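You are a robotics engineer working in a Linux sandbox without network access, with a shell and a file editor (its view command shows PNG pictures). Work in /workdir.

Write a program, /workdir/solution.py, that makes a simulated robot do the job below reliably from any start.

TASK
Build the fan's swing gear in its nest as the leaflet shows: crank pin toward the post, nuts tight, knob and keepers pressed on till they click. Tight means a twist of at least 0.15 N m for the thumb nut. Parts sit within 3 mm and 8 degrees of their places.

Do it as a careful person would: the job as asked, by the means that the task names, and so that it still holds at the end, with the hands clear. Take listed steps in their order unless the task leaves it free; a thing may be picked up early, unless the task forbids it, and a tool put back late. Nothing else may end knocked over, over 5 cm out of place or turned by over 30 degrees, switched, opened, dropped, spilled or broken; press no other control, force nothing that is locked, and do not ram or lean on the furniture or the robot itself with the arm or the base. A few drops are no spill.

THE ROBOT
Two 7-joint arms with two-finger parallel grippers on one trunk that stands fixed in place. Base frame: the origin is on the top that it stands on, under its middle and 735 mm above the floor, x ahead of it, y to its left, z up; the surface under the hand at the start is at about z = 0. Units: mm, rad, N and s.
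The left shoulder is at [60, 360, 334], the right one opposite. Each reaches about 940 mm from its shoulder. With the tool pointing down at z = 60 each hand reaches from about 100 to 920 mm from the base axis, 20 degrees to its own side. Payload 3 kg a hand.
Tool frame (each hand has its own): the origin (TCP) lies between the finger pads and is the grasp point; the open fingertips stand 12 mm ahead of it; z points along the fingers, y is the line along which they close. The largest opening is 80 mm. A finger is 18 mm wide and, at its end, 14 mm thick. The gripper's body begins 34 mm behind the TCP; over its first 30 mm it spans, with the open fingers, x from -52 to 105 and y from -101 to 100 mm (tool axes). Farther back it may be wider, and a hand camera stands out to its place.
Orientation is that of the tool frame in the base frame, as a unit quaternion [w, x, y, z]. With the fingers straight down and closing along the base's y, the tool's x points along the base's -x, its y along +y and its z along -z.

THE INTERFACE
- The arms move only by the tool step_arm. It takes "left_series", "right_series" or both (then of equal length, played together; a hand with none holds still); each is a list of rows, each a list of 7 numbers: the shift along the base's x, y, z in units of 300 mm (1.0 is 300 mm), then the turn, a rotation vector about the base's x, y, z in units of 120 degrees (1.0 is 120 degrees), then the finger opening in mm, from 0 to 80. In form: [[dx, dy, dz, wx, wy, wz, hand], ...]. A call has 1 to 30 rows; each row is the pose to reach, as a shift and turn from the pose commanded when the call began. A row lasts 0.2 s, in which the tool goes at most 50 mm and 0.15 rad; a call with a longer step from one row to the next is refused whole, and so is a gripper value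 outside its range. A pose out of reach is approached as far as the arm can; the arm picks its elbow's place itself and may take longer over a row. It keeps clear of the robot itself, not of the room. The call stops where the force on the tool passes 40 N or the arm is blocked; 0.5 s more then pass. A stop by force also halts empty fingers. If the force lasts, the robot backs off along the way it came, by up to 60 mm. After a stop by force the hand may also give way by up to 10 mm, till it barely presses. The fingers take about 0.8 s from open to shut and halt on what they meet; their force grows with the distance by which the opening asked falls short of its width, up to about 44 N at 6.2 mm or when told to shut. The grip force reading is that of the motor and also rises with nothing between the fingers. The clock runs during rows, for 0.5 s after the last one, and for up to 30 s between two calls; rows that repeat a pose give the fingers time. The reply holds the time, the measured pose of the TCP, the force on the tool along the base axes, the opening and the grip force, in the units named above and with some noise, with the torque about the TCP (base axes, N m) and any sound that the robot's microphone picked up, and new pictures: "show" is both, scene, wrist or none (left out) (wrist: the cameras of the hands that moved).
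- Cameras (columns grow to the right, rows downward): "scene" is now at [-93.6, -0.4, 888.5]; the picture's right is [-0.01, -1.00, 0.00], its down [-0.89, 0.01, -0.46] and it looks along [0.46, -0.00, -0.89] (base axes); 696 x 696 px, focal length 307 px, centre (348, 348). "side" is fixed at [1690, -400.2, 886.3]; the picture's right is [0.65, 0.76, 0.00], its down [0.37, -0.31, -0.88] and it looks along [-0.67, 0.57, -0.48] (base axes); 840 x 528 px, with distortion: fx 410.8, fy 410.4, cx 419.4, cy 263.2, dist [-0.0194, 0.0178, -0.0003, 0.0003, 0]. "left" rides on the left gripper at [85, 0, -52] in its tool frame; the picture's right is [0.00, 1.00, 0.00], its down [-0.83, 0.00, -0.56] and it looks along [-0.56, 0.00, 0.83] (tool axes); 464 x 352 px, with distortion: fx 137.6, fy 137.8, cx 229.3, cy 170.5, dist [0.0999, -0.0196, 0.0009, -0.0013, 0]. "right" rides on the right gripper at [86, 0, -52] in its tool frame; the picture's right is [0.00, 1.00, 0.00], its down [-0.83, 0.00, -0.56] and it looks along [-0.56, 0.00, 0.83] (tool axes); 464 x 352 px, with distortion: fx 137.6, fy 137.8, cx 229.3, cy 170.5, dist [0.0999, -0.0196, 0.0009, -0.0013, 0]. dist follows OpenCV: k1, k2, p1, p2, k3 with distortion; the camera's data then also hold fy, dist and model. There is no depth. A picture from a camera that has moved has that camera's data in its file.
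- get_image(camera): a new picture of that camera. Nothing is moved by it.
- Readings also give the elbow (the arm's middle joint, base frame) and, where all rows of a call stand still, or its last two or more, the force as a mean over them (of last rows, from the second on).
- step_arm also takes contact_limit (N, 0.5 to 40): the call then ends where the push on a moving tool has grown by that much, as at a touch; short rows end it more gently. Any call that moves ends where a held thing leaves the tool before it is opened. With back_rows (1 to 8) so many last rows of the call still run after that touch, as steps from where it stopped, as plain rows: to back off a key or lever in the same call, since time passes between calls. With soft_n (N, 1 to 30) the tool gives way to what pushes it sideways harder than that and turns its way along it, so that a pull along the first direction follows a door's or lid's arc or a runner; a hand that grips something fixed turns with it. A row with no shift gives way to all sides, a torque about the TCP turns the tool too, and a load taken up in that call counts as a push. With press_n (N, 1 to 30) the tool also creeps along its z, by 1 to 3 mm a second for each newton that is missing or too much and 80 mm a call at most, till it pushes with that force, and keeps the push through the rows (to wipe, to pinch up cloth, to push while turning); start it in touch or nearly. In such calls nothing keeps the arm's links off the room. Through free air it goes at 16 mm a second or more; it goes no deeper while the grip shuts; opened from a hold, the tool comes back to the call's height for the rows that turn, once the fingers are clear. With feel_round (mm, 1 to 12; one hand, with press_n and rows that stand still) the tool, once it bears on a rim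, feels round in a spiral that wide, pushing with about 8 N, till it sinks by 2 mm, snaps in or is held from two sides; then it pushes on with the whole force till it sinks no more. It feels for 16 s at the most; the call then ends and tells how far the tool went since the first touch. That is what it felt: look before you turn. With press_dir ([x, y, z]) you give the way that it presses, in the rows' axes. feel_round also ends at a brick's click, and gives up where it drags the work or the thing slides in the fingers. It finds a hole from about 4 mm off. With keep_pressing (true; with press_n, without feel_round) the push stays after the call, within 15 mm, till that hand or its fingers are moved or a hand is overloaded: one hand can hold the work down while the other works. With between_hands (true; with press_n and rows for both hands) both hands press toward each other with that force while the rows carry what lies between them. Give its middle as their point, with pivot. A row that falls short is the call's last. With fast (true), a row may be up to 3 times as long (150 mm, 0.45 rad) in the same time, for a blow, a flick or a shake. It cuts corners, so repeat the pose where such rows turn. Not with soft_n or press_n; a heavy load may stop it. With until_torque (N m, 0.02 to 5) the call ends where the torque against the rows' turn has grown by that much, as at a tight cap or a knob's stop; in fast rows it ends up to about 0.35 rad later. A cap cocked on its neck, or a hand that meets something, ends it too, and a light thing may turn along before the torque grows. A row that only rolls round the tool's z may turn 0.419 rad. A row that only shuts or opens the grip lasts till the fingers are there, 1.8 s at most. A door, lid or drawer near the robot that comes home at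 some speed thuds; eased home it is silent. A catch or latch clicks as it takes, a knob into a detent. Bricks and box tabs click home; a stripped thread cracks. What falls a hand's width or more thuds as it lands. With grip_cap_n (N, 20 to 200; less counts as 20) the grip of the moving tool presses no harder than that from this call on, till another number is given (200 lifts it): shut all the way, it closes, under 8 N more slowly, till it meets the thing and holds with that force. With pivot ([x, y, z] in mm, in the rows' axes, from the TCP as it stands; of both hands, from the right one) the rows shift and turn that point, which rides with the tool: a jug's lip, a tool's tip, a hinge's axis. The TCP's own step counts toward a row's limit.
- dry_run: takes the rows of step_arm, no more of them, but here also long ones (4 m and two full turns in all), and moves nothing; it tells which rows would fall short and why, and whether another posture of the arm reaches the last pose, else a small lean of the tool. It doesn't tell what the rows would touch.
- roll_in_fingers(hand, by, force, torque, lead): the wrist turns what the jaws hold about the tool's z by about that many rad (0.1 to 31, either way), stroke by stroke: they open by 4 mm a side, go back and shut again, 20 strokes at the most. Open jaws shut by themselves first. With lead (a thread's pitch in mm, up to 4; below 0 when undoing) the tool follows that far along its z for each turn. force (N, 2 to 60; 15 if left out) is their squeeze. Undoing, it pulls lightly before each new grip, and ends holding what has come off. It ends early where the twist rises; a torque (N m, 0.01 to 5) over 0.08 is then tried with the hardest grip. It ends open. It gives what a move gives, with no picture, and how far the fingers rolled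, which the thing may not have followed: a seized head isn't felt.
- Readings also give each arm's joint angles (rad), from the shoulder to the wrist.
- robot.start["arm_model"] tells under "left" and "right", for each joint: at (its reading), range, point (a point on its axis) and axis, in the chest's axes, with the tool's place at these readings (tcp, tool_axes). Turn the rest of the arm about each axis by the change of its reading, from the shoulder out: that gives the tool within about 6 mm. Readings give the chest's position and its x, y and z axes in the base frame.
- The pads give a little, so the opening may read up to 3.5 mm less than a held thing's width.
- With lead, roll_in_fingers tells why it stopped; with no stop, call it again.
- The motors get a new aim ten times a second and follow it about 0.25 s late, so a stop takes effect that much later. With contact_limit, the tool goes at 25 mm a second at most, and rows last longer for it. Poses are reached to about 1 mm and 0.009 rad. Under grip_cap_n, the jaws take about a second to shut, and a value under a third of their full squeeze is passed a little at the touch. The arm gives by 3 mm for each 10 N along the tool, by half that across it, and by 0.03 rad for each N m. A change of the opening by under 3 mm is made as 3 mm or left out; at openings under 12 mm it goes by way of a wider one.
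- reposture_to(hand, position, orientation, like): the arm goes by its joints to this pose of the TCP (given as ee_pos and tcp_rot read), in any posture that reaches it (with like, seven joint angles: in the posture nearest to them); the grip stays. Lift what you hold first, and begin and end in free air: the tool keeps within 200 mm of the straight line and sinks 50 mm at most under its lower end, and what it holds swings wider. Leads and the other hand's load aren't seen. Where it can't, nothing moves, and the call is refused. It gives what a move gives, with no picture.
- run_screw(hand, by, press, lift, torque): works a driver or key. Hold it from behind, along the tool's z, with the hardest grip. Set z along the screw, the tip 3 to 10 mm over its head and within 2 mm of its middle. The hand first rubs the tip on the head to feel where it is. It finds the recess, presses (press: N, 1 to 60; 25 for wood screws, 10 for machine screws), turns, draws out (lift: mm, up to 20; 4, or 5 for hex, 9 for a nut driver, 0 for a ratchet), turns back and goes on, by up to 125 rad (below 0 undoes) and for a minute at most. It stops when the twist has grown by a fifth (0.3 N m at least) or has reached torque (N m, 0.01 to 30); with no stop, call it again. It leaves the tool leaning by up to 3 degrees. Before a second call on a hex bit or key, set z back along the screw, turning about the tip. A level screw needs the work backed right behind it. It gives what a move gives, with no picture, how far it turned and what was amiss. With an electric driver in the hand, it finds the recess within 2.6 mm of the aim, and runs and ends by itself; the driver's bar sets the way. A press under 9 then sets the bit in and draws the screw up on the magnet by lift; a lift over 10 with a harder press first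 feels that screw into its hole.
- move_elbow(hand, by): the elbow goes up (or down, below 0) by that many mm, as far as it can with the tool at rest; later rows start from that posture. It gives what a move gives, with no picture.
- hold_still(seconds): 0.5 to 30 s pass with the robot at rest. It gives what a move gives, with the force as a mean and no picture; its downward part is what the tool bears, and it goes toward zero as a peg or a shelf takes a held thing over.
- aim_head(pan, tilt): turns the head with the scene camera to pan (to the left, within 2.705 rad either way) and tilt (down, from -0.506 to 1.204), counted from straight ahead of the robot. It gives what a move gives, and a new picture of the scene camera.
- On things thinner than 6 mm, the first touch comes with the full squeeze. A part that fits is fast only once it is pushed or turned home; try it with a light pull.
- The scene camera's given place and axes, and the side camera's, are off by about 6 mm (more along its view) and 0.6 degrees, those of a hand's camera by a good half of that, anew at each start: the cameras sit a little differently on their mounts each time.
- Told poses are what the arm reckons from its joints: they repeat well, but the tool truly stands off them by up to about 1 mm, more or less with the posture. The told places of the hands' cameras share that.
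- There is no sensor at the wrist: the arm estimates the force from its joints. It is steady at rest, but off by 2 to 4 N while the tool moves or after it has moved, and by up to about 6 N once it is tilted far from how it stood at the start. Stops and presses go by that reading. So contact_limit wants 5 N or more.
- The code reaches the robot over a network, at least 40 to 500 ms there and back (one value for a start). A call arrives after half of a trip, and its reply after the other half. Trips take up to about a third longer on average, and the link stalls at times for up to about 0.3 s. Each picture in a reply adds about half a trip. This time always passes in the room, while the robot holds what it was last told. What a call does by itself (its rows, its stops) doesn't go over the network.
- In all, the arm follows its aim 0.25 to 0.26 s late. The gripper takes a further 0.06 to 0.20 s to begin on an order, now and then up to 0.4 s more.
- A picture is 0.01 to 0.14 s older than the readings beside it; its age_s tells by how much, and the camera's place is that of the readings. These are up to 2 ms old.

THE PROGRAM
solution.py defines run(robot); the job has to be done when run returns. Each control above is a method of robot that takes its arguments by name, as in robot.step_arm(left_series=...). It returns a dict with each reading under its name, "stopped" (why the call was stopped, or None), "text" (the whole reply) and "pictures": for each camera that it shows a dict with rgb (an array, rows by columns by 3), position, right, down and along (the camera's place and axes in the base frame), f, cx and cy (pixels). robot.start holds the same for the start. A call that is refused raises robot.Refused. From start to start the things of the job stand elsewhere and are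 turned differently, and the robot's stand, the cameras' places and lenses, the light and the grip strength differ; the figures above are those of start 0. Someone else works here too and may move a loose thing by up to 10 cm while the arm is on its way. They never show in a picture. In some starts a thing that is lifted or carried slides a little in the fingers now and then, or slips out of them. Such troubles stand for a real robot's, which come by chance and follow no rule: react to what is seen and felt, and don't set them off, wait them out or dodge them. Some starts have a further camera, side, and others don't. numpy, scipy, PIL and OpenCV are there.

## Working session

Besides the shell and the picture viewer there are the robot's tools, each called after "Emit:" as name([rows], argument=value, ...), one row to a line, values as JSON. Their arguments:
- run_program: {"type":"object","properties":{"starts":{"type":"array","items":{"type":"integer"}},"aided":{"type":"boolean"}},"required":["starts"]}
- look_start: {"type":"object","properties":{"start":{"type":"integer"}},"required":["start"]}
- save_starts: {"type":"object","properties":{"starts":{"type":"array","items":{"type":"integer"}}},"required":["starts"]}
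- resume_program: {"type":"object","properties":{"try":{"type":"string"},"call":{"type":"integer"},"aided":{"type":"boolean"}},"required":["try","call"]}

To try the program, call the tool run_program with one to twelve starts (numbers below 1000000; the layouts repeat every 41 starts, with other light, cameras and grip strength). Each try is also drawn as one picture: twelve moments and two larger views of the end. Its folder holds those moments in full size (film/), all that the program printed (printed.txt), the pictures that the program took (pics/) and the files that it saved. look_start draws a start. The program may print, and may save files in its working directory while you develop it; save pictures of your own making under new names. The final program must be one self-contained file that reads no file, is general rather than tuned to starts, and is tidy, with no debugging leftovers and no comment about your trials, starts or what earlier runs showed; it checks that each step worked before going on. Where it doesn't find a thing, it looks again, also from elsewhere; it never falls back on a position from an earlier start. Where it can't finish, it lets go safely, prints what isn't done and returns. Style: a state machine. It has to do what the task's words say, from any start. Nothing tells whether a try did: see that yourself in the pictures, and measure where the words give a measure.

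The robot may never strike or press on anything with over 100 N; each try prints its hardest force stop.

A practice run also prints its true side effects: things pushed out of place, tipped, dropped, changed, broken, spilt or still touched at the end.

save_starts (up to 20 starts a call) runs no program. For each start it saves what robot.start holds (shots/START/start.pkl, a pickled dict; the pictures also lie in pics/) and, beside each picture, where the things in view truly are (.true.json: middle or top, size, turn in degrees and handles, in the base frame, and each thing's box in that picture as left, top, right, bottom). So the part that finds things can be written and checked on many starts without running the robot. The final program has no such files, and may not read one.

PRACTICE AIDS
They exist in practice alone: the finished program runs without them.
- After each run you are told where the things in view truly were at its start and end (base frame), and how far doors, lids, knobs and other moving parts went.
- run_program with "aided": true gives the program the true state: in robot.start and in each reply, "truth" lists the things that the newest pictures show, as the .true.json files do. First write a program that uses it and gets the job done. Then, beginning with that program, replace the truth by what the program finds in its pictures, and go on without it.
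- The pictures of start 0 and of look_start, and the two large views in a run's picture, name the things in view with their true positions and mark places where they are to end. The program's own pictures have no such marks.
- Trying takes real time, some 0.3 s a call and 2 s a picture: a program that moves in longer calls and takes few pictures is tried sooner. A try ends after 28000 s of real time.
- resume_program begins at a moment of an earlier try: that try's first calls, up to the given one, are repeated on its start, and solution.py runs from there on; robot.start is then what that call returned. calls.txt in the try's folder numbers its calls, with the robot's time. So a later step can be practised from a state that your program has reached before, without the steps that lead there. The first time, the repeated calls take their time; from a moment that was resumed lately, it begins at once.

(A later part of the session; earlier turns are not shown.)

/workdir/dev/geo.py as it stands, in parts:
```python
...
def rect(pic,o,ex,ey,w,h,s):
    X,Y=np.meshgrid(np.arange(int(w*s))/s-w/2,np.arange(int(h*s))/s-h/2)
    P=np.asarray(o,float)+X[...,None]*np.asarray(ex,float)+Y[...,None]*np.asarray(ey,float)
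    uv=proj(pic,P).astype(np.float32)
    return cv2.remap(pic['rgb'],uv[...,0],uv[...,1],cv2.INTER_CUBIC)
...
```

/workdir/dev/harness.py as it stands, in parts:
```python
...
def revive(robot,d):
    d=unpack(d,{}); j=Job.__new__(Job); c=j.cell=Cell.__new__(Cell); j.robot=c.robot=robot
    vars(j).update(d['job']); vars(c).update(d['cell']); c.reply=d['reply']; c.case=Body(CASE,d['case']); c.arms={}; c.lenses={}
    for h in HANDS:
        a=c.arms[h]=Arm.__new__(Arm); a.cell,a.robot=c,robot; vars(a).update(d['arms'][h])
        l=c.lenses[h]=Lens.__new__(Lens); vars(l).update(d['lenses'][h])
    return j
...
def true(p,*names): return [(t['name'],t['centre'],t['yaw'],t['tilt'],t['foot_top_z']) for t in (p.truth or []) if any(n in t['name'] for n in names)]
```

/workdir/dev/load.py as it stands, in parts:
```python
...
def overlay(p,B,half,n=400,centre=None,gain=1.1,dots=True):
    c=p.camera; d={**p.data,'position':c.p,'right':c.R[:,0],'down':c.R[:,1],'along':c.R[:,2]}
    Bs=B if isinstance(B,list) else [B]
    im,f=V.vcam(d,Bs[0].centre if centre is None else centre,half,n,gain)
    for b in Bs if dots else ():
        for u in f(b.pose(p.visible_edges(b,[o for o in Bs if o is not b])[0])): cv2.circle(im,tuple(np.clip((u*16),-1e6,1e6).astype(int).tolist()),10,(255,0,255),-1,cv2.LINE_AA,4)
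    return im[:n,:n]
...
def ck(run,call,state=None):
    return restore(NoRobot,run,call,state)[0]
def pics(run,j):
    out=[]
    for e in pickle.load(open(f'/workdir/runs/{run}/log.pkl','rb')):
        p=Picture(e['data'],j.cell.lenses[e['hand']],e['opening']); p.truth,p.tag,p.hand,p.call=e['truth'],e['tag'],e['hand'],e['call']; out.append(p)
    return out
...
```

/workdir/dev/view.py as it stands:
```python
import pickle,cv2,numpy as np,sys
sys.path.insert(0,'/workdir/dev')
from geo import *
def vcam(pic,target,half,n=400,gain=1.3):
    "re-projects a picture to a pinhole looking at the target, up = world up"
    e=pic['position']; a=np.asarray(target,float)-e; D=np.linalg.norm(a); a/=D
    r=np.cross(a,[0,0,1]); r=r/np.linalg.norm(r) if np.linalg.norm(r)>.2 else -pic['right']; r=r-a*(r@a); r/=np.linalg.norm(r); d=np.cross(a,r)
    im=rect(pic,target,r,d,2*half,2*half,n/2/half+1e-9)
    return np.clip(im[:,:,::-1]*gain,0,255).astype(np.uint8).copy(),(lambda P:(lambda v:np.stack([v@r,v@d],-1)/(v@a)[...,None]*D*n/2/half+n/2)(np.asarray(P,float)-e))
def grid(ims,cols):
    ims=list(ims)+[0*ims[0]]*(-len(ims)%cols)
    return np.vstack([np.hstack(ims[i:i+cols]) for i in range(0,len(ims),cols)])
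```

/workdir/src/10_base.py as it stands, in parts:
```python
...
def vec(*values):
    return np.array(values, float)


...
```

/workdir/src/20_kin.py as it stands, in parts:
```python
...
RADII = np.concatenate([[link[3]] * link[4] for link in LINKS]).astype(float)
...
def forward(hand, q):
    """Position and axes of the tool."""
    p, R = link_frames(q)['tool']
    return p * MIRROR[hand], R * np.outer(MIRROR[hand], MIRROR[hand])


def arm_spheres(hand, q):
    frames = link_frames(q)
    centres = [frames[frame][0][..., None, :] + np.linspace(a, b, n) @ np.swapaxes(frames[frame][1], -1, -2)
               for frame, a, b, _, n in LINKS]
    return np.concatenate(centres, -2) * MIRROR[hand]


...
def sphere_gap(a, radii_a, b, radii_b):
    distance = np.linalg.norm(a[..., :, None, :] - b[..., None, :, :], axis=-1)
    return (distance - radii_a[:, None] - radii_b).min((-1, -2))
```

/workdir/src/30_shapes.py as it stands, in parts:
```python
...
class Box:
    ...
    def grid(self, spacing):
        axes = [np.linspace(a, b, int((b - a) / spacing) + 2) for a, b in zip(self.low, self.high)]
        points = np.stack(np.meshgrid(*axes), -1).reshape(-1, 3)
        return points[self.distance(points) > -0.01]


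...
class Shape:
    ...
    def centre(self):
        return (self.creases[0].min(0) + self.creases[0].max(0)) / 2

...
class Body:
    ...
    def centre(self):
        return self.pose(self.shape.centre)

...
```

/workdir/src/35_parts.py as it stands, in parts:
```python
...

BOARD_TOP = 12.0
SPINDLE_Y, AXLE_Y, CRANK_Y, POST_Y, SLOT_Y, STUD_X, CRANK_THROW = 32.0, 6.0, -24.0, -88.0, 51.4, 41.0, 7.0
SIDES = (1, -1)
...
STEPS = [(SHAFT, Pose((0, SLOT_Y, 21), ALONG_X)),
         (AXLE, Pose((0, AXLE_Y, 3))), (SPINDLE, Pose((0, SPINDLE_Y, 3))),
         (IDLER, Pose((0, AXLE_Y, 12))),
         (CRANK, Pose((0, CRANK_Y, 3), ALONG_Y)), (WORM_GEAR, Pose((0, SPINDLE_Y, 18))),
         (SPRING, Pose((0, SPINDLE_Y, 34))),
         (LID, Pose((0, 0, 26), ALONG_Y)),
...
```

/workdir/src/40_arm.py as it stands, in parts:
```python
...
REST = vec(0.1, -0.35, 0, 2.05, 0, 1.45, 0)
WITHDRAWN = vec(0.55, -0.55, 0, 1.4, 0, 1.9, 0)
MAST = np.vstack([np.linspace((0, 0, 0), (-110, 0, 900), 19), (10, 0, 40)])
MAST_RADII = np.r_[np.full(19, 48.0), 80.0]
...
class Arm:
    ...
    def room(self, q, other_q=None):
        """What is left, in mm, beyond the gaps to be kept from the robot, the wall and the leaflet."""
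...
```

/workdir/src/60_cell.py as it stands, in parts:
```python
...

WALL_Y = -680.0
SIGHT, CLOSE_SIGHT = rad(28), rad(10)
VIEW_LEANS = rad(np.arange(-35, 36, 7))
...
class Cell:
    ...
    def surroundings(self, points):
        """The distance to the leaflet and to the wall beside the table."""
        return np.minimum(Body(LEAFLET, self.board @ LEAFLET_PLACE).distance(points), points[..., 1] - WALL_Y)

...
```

```bash
cd /workdir && cat runs/020_start6/dev.txt; tail -4 runs/020_start6/calls.txt | cut -c1-300; ls runs/020_start6/film; cat > /tmp/t.py <<'E'
exec(open('/workdir/dev/load.py').read())
T=pickle.load(open('/workdir/runs/020_start6/trace.pkl','rb'))
for n,name,k,r in T[-5:]:
    print(n,name,{a:np.round(b,2) for a,b in k.items() if a in('position','like')},k.get('hand'), r if isinstance(r,str) else (r.get('right_joint angles'),r.get('right_ee_pos'),r.get('right_elbow'),r.get('stopped')))
def last(run):
    c=pickle.load(open(f'/workdir/runs/{run}/ck.pkl','rb')); k=max(c); return revive(NoRobot,c[k])
j=last('020_start6'); c=j.cell; a=c.arms['right']
print(c.board.p,a.q,a.room(a.q)); S=arm_spheres('right',a.q)
for s,r,d in zip(S,RADII,c.surroundings(S)): print(s,r,round(d-r))
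E
python3 /tmp/t.py; for r in runs/020_*; do echo $r; head -3 $r/dev.txt | cut -c1-120; done
```

```text
case True [307.6   98.69  12.  ] -0.22487954442412786
support 0.6872326135635376 [309.81 100.53  12.28] -0.21501640549883816 [(array([ 2.27,  0.06, -2.22]), array([-0.06,  0.04,  0.24])), (array([ 3.09, -0.02, -2.68]), array([-0.02,  0.02,  0.12]))] 2.0716655079999997 49.7
[33] t=74 pic=14 step 0 worm shaft: choose
30 66.4 s get_image
31 68.9 s reposture_to
32 69.3 s get_image
33 73.6 s reposture_to
00_0s.png
01_5s.png
02_10s.png
03_19s.png
04_26s.png
05_33s.png
06_40s.png
07_46s.png
08_56s.png
09_63s.png
10_69s.png
11_74s.png
29 reposture_to {'position': array([ 388.84, -269.41,  117.2 ]), 'like': array([ 0.47, -0.09, -0.21,  2.84, -0.16,  0.5 , -0.37])} right ([0.384, -0.091, -0.108, 2.84, -0.155, 0.503, -0.372], [388.7, -268.3, 117.4], [112.1, -348.0, 655.9], None)
30 get_image {} None (None, None, None, None)
31 reposture_to {'position': array([189.63, -58.67, 117.2 ]), 'like': array([ 1.07, -0.12,  0.09,  2.88,  0.12,  0.5 ,  0.27])} right ([0.997, -0.122, 0.175, 2.876, 0.14, 0.503, 0.262], [189.2, -57.8, 117.2], [71.2, -317.2, 657.9], None)
32 get_image {} None (None, None, None, None)
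33 reposture_to {'position': array([ 440.09, -426.92,  224.68]), 'like': array([ 0.63, -0.45, -1.16,  2.72, -2.38, -0.04, -0.17])} right ([0.733, -0.374, -0.846, 2.77, -1.723, 0.098, -0.115], [476.1, -296.6, 240.5], [53.8, -449.0, 648.0], 'stopped (right hand): the arm was blocked (forearm on something outside); the commanded pose is now the measured one')
[309.81 100.53  12.28] [ 0.73 -0.37 -0.85  2.77 -1.72  0.1  -0.12] [36.98]
[ -10. -360.   60.] 62.0 258
[  50. -360.   60.] 62.0 258
[  60. -360.    0.] 60.0 260
[  60.   -360.     47.33] 60.0 260
[  60.   -360.     94.67] 60.0 260
[  60. -360.  142.] 60.0 260
[  60.   -360.    189.33] 60.0 260
[  60.   -360.    236.67] 60.0 260
[  60. -360.  284.] 60.0 260
[ 101.48 -406.08  334.  ] 58.0 216
[  73.83 -375.36  334.  ] 58.0 247
[  46.17 -344.64  334.  ] 58.0 277
[  18.52 -313.92  334.  ] 58.0 308
[  33.93 -383.47  423.36] 60.0 237
[  20.36 -395.69  469.91] 60.0 224
[   6.78 -407.91  516.45] 60.0 212
[  -6.79 -420.13  562.99] 60.0 200
[  49.06 -504.7   632.28] 55.0 120
[  53.37 -449.08  648.14] 55.0 176
[  57.68 -393.46  664.  ] 55.0 232
[ 163.5  -454.43  636.97] 57.0 169
[ 193.57 -445.64  598.  ] 57.0 177
[ 223.64 -436.86  559.03] 57.0 186
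[ 165.85 -429.15  503.34] 32.0 219
[ 187.5  -422.82  475.29] 32.0 225
[ 209.15 -416.5   447.23] 32.0 232
[ 230.8  -410.17  419.17] 32.0 238
[ 252.45 -403.85  391.11] 32.0 244
[ 274.1  -397.52  363.05] 32.0 250
[ 357.91 -400.71  401.34] 48.0 231
[ 326.   -397.73  377.4 ] 48.0 234
[ 294.1  -394.75  353.45] 48.0 237
[ 323.84 -316.03  440.55] 44.0 320
[ 346.35 -313.08  410.92] 44.0 322
[ 368.87 -310.14  381.29] 44.0 291
[ 391.39 -307.2   351.66] 44.0 261
[ 496.37 -298.12  334.06] 36.0 189
[ 473.19 -299.3   316.33] 36.0 197
[ 450.02 -300.47  298.61] 36.0 206
[ 426.84 -301.64  280.88] 36.0 216
[ 403.67 -302.81  263.16] 36.0 225
[ 380.49 -303.98  245.43] 36.0 235
[ 440.43 -379.3   292.31] 33.0 268
[ 423.6  -290.91  308.46] 46.0 211
[ 439.28 -288.86  287.82] 46.0 191
[ 502.87 -294.41  251.18] 12.0 183
[ 488.06 -295.16  239.85] 12.0 187
[ 473.24 -295.91  228.52] 12.0 192
[ 458.43 -296.66  217.18] 12.0 197
runs/020_start0
case True [359.52  47.7   12.  ] 0.26469713147745205
support 0.7796552777290344 [360.27  49.9   12.1 ] -0.14662862204786178 [(array([ -1.01,   0.09, -10.7 ]), array([0.13, 0
surveyed 59.6
runs/020_start1
case True [359.47 -51.81  12.  ] -0.15588671455931669
support 0.7973169088363647 [360.06 -49.91  11.59] 0.10575949564869269 [(array([ 0.53, -1.42, -0.25]), array([ 0.07,  0.2
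surveyed 76.0
runs/020_start12
case True [360.47 -48.47  12.  ] -0.340976779223239
support 0.802401602268219 [360.05 -49.81  11.79] -0.01830232583021445 [(array([-0.81, -0.87,  1.35]), array([-0.06, -0.0
surveyed 79.1
runs/020_start13
case True [360.28  47.7   12.  ] -0.1287250568767212
support 0.821284294128418 [360.12  50.15  12.19] -0.028112946840935918 [(array([ 3.07, -1.95,  0.13]), array([ 0.06, -0.
surveyed 66.4
runs/020_start15
case True [360.42 -96.26  12.  ] -0.386849038716599
support 0.8471697568893433 [ 360.1  -100.21   11.46] -0.040016001532601875 [(array([-4.84, -0.68,  1.12]), array([-0.26,
surveyed 87.5
runs/020_start3
case True [357.3   48.72  12.  ] -0.05955623171518104
support 0.780166506767273 [360.27  49.52  12.23] -0.12004762756644556 [(array([ 1.62,  0.06, -2.81]), array([-0.25,  0.0
surveyed 64.6
runs/020_start4
case True [309.1   97.38  12.  ] 0.058952372837031974
support 0.7545209527015686 [309.94  99.9   11.9 ] 0.11466241324543353 [(array([-0.02,  0.45, -4.5 ]), array([0.05, 0.2 ,
surveyed 67.3
runs/020_start5
case True [360.11  51.21  12.  ] -0.7877194985589638
support 0.7596989870071411 [359.75  50.19  11.73] -0.11283948361849348 [(array([-1.24, -0.32,  3.92]), array([ 0.01,  0.
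surveyed 60.1
runs/020_start6
case True [307.6   98.69  12.  ] -0.22487954442412786
support 0.6872326135635376 [309.81 100.53  12.28] -0.21501640549883816 [(array([ 2.27,  0.06, -2.22]), array([-0.06,  0.
[33] t=74 pic=14 step 0 worm shaft: choose
runs/020_start9
case True [309.36  53.29  12.  ] 0.14362642776344534
support 0.7364166378974915 [310.62  50.09  12.06] 0.08741091017621655 [(array([-0.97,  0.01,  5.4 ]), array([-0.11, -0.0
surveyed 73.8
```

View /workdir/runs/020_start6/film.png

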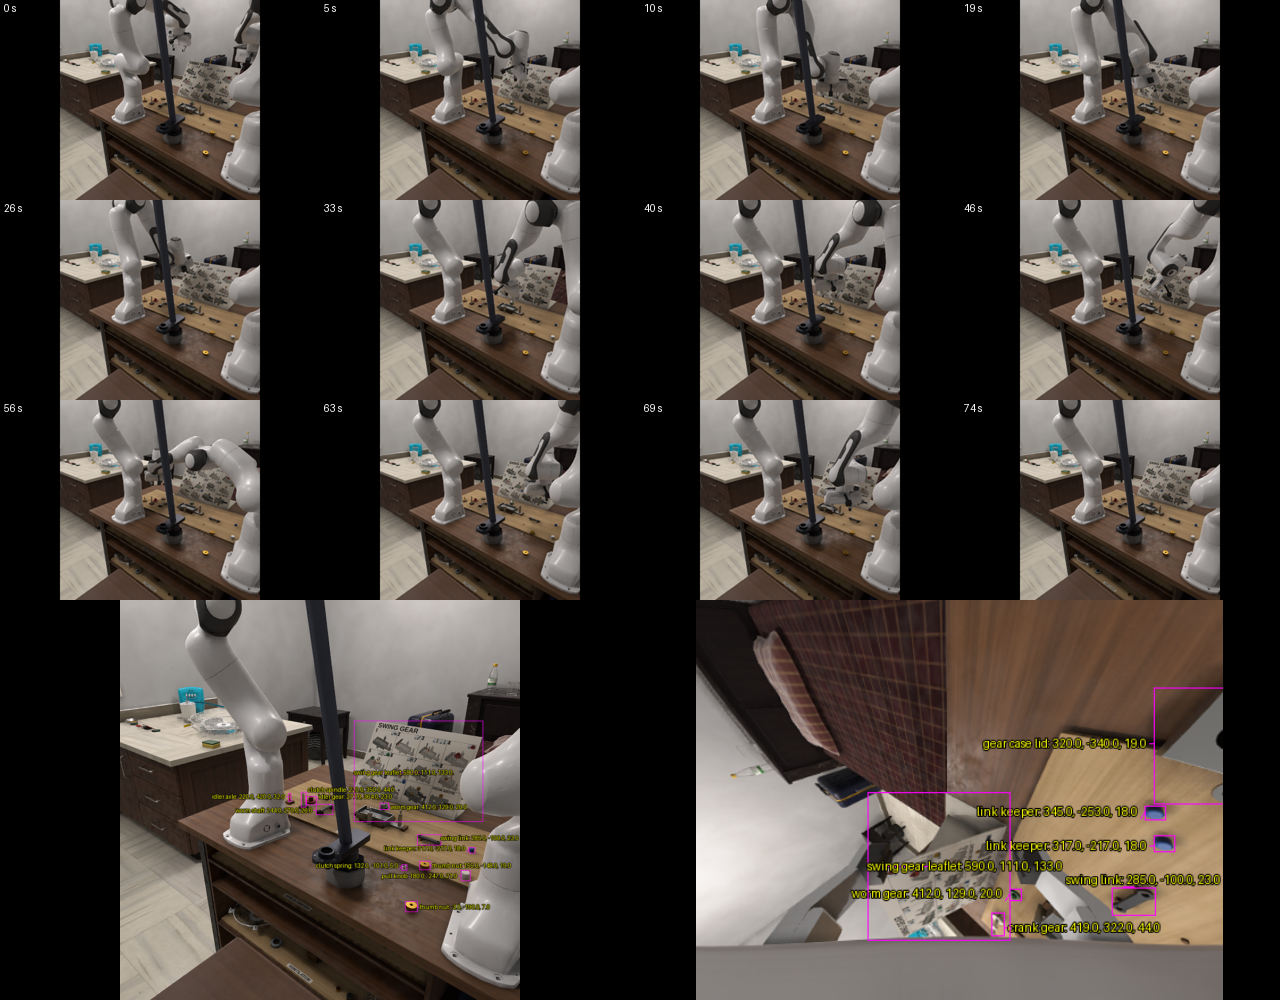

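```bash
cd /workdir && ls shots/6 shots/6/pics runs/020_start6 runs/020_start6/pics | head -60; cat > /tmp/t.py <<'E'
exec(open('/workdir/dev/load.py').read())
import os
ims=[]
for s in (6,0,4,9):
    S=pickle.load(open(f'/workdir/shots/{s}/start.pkl','rb')); print(s,list(S['pictures']),S['chest position'] if 'chest position' in S else [k for k in S])
    ims.append(cv2.resize(np.asarray(S['pictures']['scene']['rgb'])[...,::-1],(600,600)))
cv2.imwrite('/tmp/s.png',V.grid(ims,2))
E
python3 /tmp/t.py
```

```text
runs/020_start6:
calls.txt
ck.pkl
dev.txt
film
film.png
log.pkl
pics
printed.txt
solution.py
trace.pkl

runs/020_start6/pics:
000_left.json
000_left.png
000_right.json
000_right.png
000_scene.json
000_scene.png
000_side.json
000_side.png
004_left.json
004_left.png
006_left.json
006_left.png
009_left.json
009_left.png
012_left.json
012_left.png
014_left.json
014_left.png
020_right.json
020_right.png
024_right.json
024_right.png
027_right.json
027_right.png
029_right.json
029_right.png
032_right.json
032_right.png
034_right.json
034_right.png
037_right.json
037_right.png
039_right.json
039_right.png
042_right.json
042_right.png

shots/6:
pics
start.pkl

shots/6/pics:
000_left.json
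000_left.png
000_left.true.json
000_right.json
000_right.png
6 ['scene', 'right', 'left', 'side'] [0.2, -0.1, 334.1]
0 ['scene', 'right', 'left', 'side'] [-0.1, -0.2, 334.1]
4 ['scene', 'right', 'left', 'side'] [-0.0, 0.0, 334.1]
9 ['scene', 'right', 'left', 'side'] [0.0, -0.1, 334.1]
```

View /tmp/s.png

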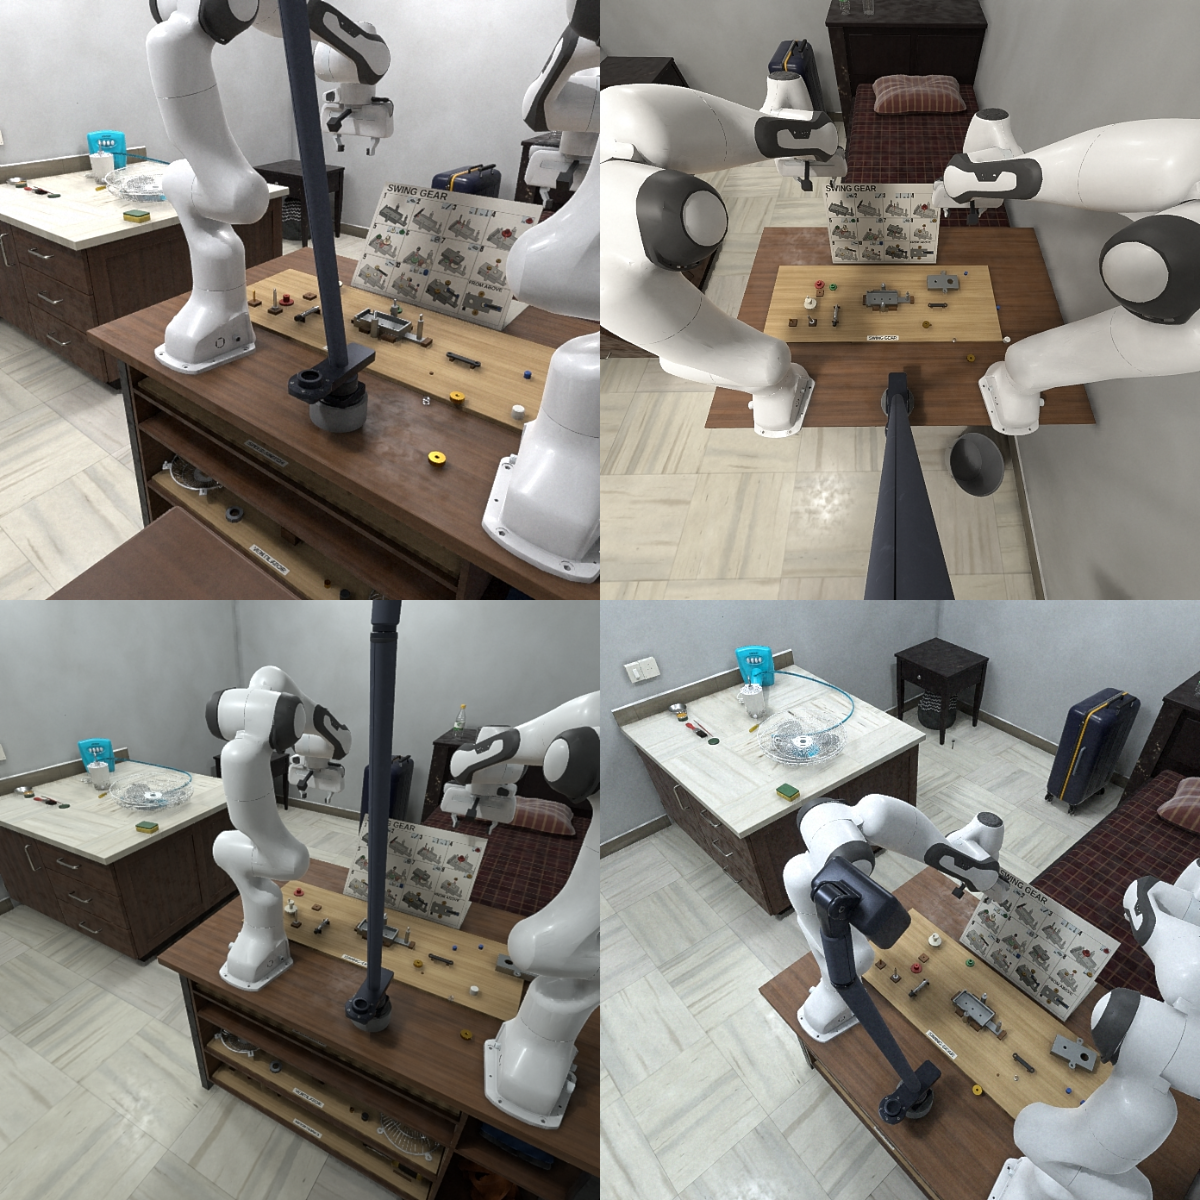

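```bash
cd /workdir && cat > /tmp/t.py <<'E'
exec(open('/workdir/dev/load.py').read())
a=vec(0.997,-0.122,0.175,2.876,0.14,0.503,0.262); b=vec(0.63,-0.45,-1.16,2.72,-2.38,-0.04,-0.17)
for s in np.linspace(.6,1,5):
    S=arm_spheres('right',a+s*(b-a)); i=(S[:,1]-RADII).argmin(); print(s,i,S[i],S[i,1]-RADII[i],forward('right',a+s*(b-a))[0])
import json
ims=[]
for s in range(20):
    S=pickle.load(open(f'/workdir/shots/{s}/start.pkl','rb')); d=S['pictures']['scene']
    T=json.load(open(f'/workdir/shots/{s}/pics/000_scene.true.json')); T=T if isinstance(T,list) else T.get('things',T)
    bd=[t['centre'] for t in T if 'board' in t['name']]
    print(s,np.round(d['position']),bd, 'side' in S['pictures'] and np.round(S['pictures']['side']['position']))
E
python3 /tmp/t.py; cat dev/geo.py
```

```text
0.6 17 [  78.46 -475.54  644.38] -530.538263202715 [ 465.57 -218.57  234.42]
0.7 17 [  60.1  -493.8   637.52] -548.8012345785146 [ 477.14 -268.84  242.06]
0.8 17 [  39.35 -509.47  629.4 ] -564.4665789639585 [ 477.07 -321.72  243.26]
0.9 17 [  16.64 -522.15  620.1 ] -577.1491989568003 [ 465.32 -375.46  237.66]
1.0 20 [ 117.02 -531.8   620.81] -588.8003263446873 [ 442.03 -428.27  225.34]
0 [-94.  -0. 888.] [[360.0, 50.0, 14.0]] [1690. -400.  886.]
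1 [-98. -12. 886.] [[360.0, -50.0, 14.0]] [2029. 2029. 1529.]
2 [-99.   6. 884.] [[360.0, 50.0, 14.0]] [1982.   60. 1250.]
3 [-90.   5. 891.] [[360.0, 50.0, 14.0]] [2131. -369. 1065.]
4 [-718. -219.  831.] [[310.0, 100.0, 14.0]] [1801. 2388.  831.]
5 [-353. -177. 1330.] [] [1700. -285.  954.]
6 [-629. -444.  565.] [] [1918.  500. 1425.]
7 [-96.   5. 886.] [[360.0, 50.0, 14.0]] [-140. 2356. 1392.]
8 [-174. -163. 1474.] [] [2022.  804. 1475.]
9 [-322. -257. 1313.] [[310.0, 50.0, 14.0]] [1676. -364.  827.]
10 [-88.   2. 894.] [[360.0, 0.0, 14.0]] [1723. -262. 1146.]
11 [-97.  -5. 886.] [[360.0, -50.0, 14.0]] [1758. 2270.  931.]
12 [-94. -10. 888.] [[360.0, -50.0, 14.0]] [1779.  150. 1483.]
13 [-94.   4. 888.] [] [2100. -192. 1330.]
14 [-95.   6. 887.] [[360.0, 100.0, 14.0]] [2253.  416. 1530.]
15 [-94. -16. 890.] [[360.0, -100.0, 14.0]] [1522. -115. 1532.]
16 [-96.  -6. 886.] [[360.0, 50.0, 14.0]] [1977.  177. 1242.]
17 [-95.   0. 887.] [[360.0, -50.0, 14.0]] [1948.  657. 1499.]
18 [-696. -212.  864.] [] [1847. -174.  950.]
19 [-214. -107. 1507.] [[360.0, 50.0, 14.0]] [2006. 1286. 1507.]
import numpy as np,cv2
def proj(pic,P):
    d=np.asarray(P,float)-pic['position']
    z=d@pic['along']; x=d@pic['right']/z; y=d@pic['down']/z
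    if 'dist' in pic:
        k1,k2,p1,p2,k3=pic['dist']; r2=x*x+y*y; k=1+k1*r2+k2*r2*r2+k3*r2**3
        x,y=x*k+2*p1*x*y+p2*(r2+2*x*x),y*k+p1*(r2+2*y*y)+2*p2*x*y
    return np.stack([pic['cx']+pic['f']*x,pic['cy']+pic.get('fy',pic['f'])*y],-1)
def rect(pic,o,ex,ey,w,h,s):
    X,Y=np.meshgrid(np.arange(int(w*s))/s-w/2,np.arange(int(h*s))/s-h/2)
    P=np.asarray(o,float)+X[...,None]*np.asarray(ex,float)+Y[...,None]*np.asarray(ey,float)
    uv=proj(pic,P).astype(np.float32)
    return cv2.remap(pic['rgb'],uv[...,0],uv[...,1],cv2.INTER_CUBIC)
from scipy.spatial.transform import Rotation as Rot
def unproj(pic,uv):
    uv=np.asarray(uv,float); xd=(uv[...,0]-pic['cx'])/pic['f']; yd=(uv[...,1]-pic['cy'])/pic.get('fy',pic['f']); x,y=xd,yd
    if 'dist' in pic:
        k1,k2,p1,p2,k3=pic['dist']
        for _ in range(20):
            r2=x*x+y*y; k=1+k1*r2+k2*r2*r2+k3*r2**3
            x,y=(xd-2*p1*x*y-p2*(r2+2*x*x))/k,(yd-p1*(r2+2*y*y)-2*p2*x*y)/k
    return x[...,None]*pic['right']+y[...,None]*pic['down']+pic['along']
def corr(pic,c):
    A=np.stack([pic['right'],pic['down'],pic['along']],1); B=A@Rot.from_rotvec(c[3:6]).as_matrix()
    return {**pic,'position':pic['position']+A@c[:3],'right':B[:,0],'down':B[:,1],'along':B[:,2]}
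```

```bash
cd /workdir && cat > /tmp/t.py <<'E'
exec(open('/workdir/dev/load.py').read())
import geo
ims=[]
for s in (15,1,10,0,14):
    S=pickle.load(open(f'/workdir/shots/{s}/start.pkl','rb')); d=S['pictures']['scene']
    row=[]
    for z in (0,-735):
        im=geo.rect(d,(-100 if z else 300,-700,z),(0,-1,0),(-1,0,0),400,900,0.75)[...,::-1].copy()
        for y in (-600,-700,-800):
            u=int((-y-700+200)*.75); cv2.line(im,(u,0),(u,40),(0,255,0),1); cv2.line(im,(u,320),(u,350),(0,255,0),1);cv2.line(im,(u,640),(u,675),(0,255,0),1)
        row.append(im)
    ims.append(np.vstack(row))
cv2.imwrite('/tmp/s.png',np.hstack(ims))
E
python3 /tmp/t.py
```

```text
(no output)
```

View /tmp/s.png

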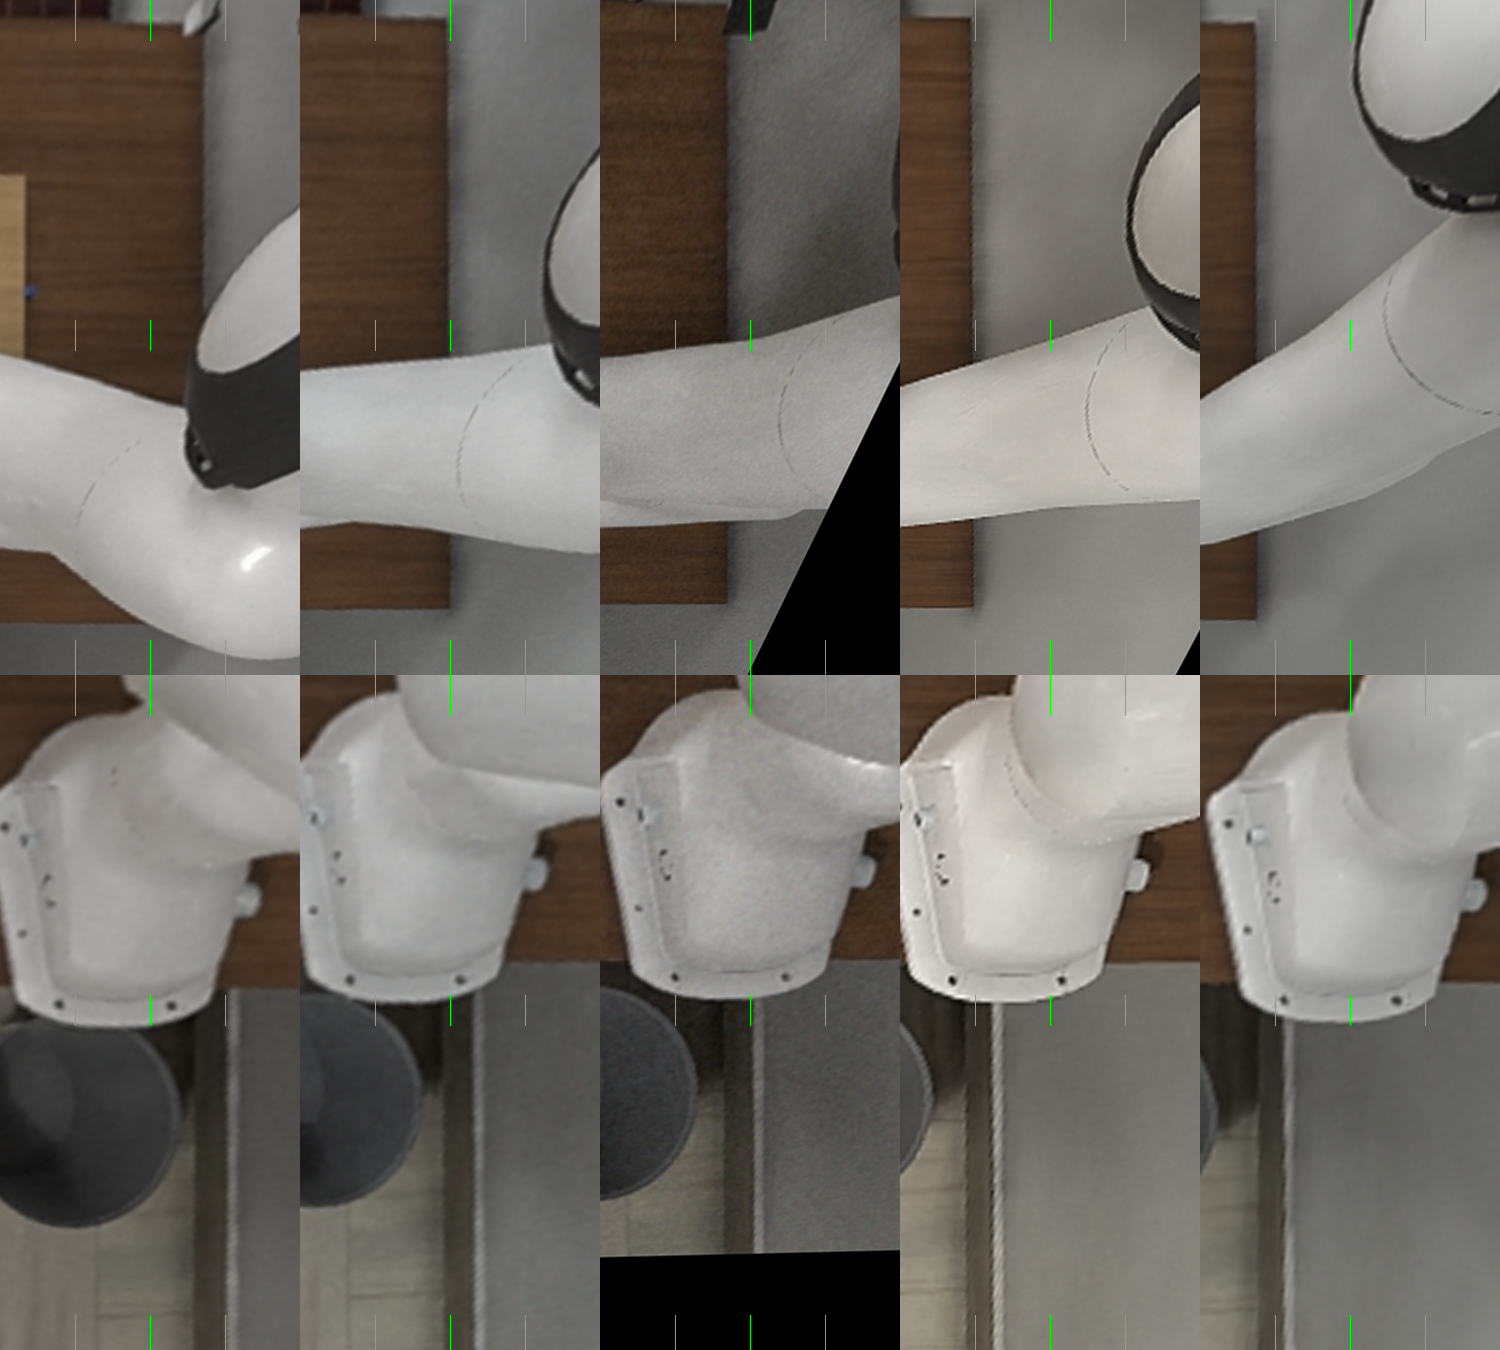

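```bash
cd /workdir && python3 - <<'E'
s=open('src/60_cell.py').read()
s=s.replace("WALL_Y = -680.0\n","").replace("points[..., 1] - WALL_Y)","points[..., 1] - self.board.p[1] - WALL_Y)")
open('src/60_cell.py','w').write(s)
s=open('src/35_parts.py').read()
s=s.replace("BOARD_TOP = 12.0\n","BOARD_TOP, WALL_Y = 12.0, -660.0\n")
open('src/35_parts.py','w').write(s)
s=open('src/40_arm.py').read()
s=s.replace("WITHDRAWN = vec(0.55,","WITHDRAWN = vec(0.3,")
open('src/40_arm.py','w').write(s)
E
cat >> dev/load.py <<'E'
def last(run):
    c=pickle.load(open(f'/workdir/runs/{run}/ck.pkl','rb')); k=max(c); return revive(NoRobot,c[k])
E
cat > /tmp/a.py <<'E'
exec(open('/workdir/dev/load.py').read())
for q1 in (0.55,0.3,0):
    S=arm_spheres('right',vec(q1,-0.55,0,1.4,0,1.9,0)); print(q1,(S[:,1]-RADII).min(),forward('right',vec(q1,-0.55,0,1.4,0,1.9,0))[0],sphere_gap(S,RADII,MAST,MAST_RADII))
run='020_start9'
j=last(run); P=pics(run,j)
S=[p for p in P if p.tag=='survey']
im=V.grid([p.rgb.astype(np.uint8)[:290] for p in S],3)
cv2.imwrite('/tmp/s.png',im[...,::-1])
rows=[]
for run in ('020_start9','020_start15','020_start0'):
    j=last(run); P=[p for p in pics(run,j) if p.tag.startswith('inspect')]
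    parts=sorted(j.cell.loose,key=lambda p:-p.centre[1]); order=sorted(range(len(parts)),key=lambda i:[k for k,_ in STEPS].index(parts[i].kind))
    for v in (0,1):
        rows.append(np.hstack([overlay(P[2*i+v],parts[i],parts[i].shape.radius*1.25+5,128,dots=False) for i in order]))
w=min(r.shape[1] for r in rows)
cv2.imwrite('/tmp/s2.png',np.vstack([r[:,:w] for r in rows]))
E
python3 /tmp/a.py
```

```text
0.55 -514.0159314916759 [ 315.37 -203.43  804.19] 209.5078740527319
0.3 -498.43543855695185 [ 346.17 -271.48  804.19] 206.65943350451374
0 -480.0 [ 359.55 -360.    804.19] 202.29663816809654
```

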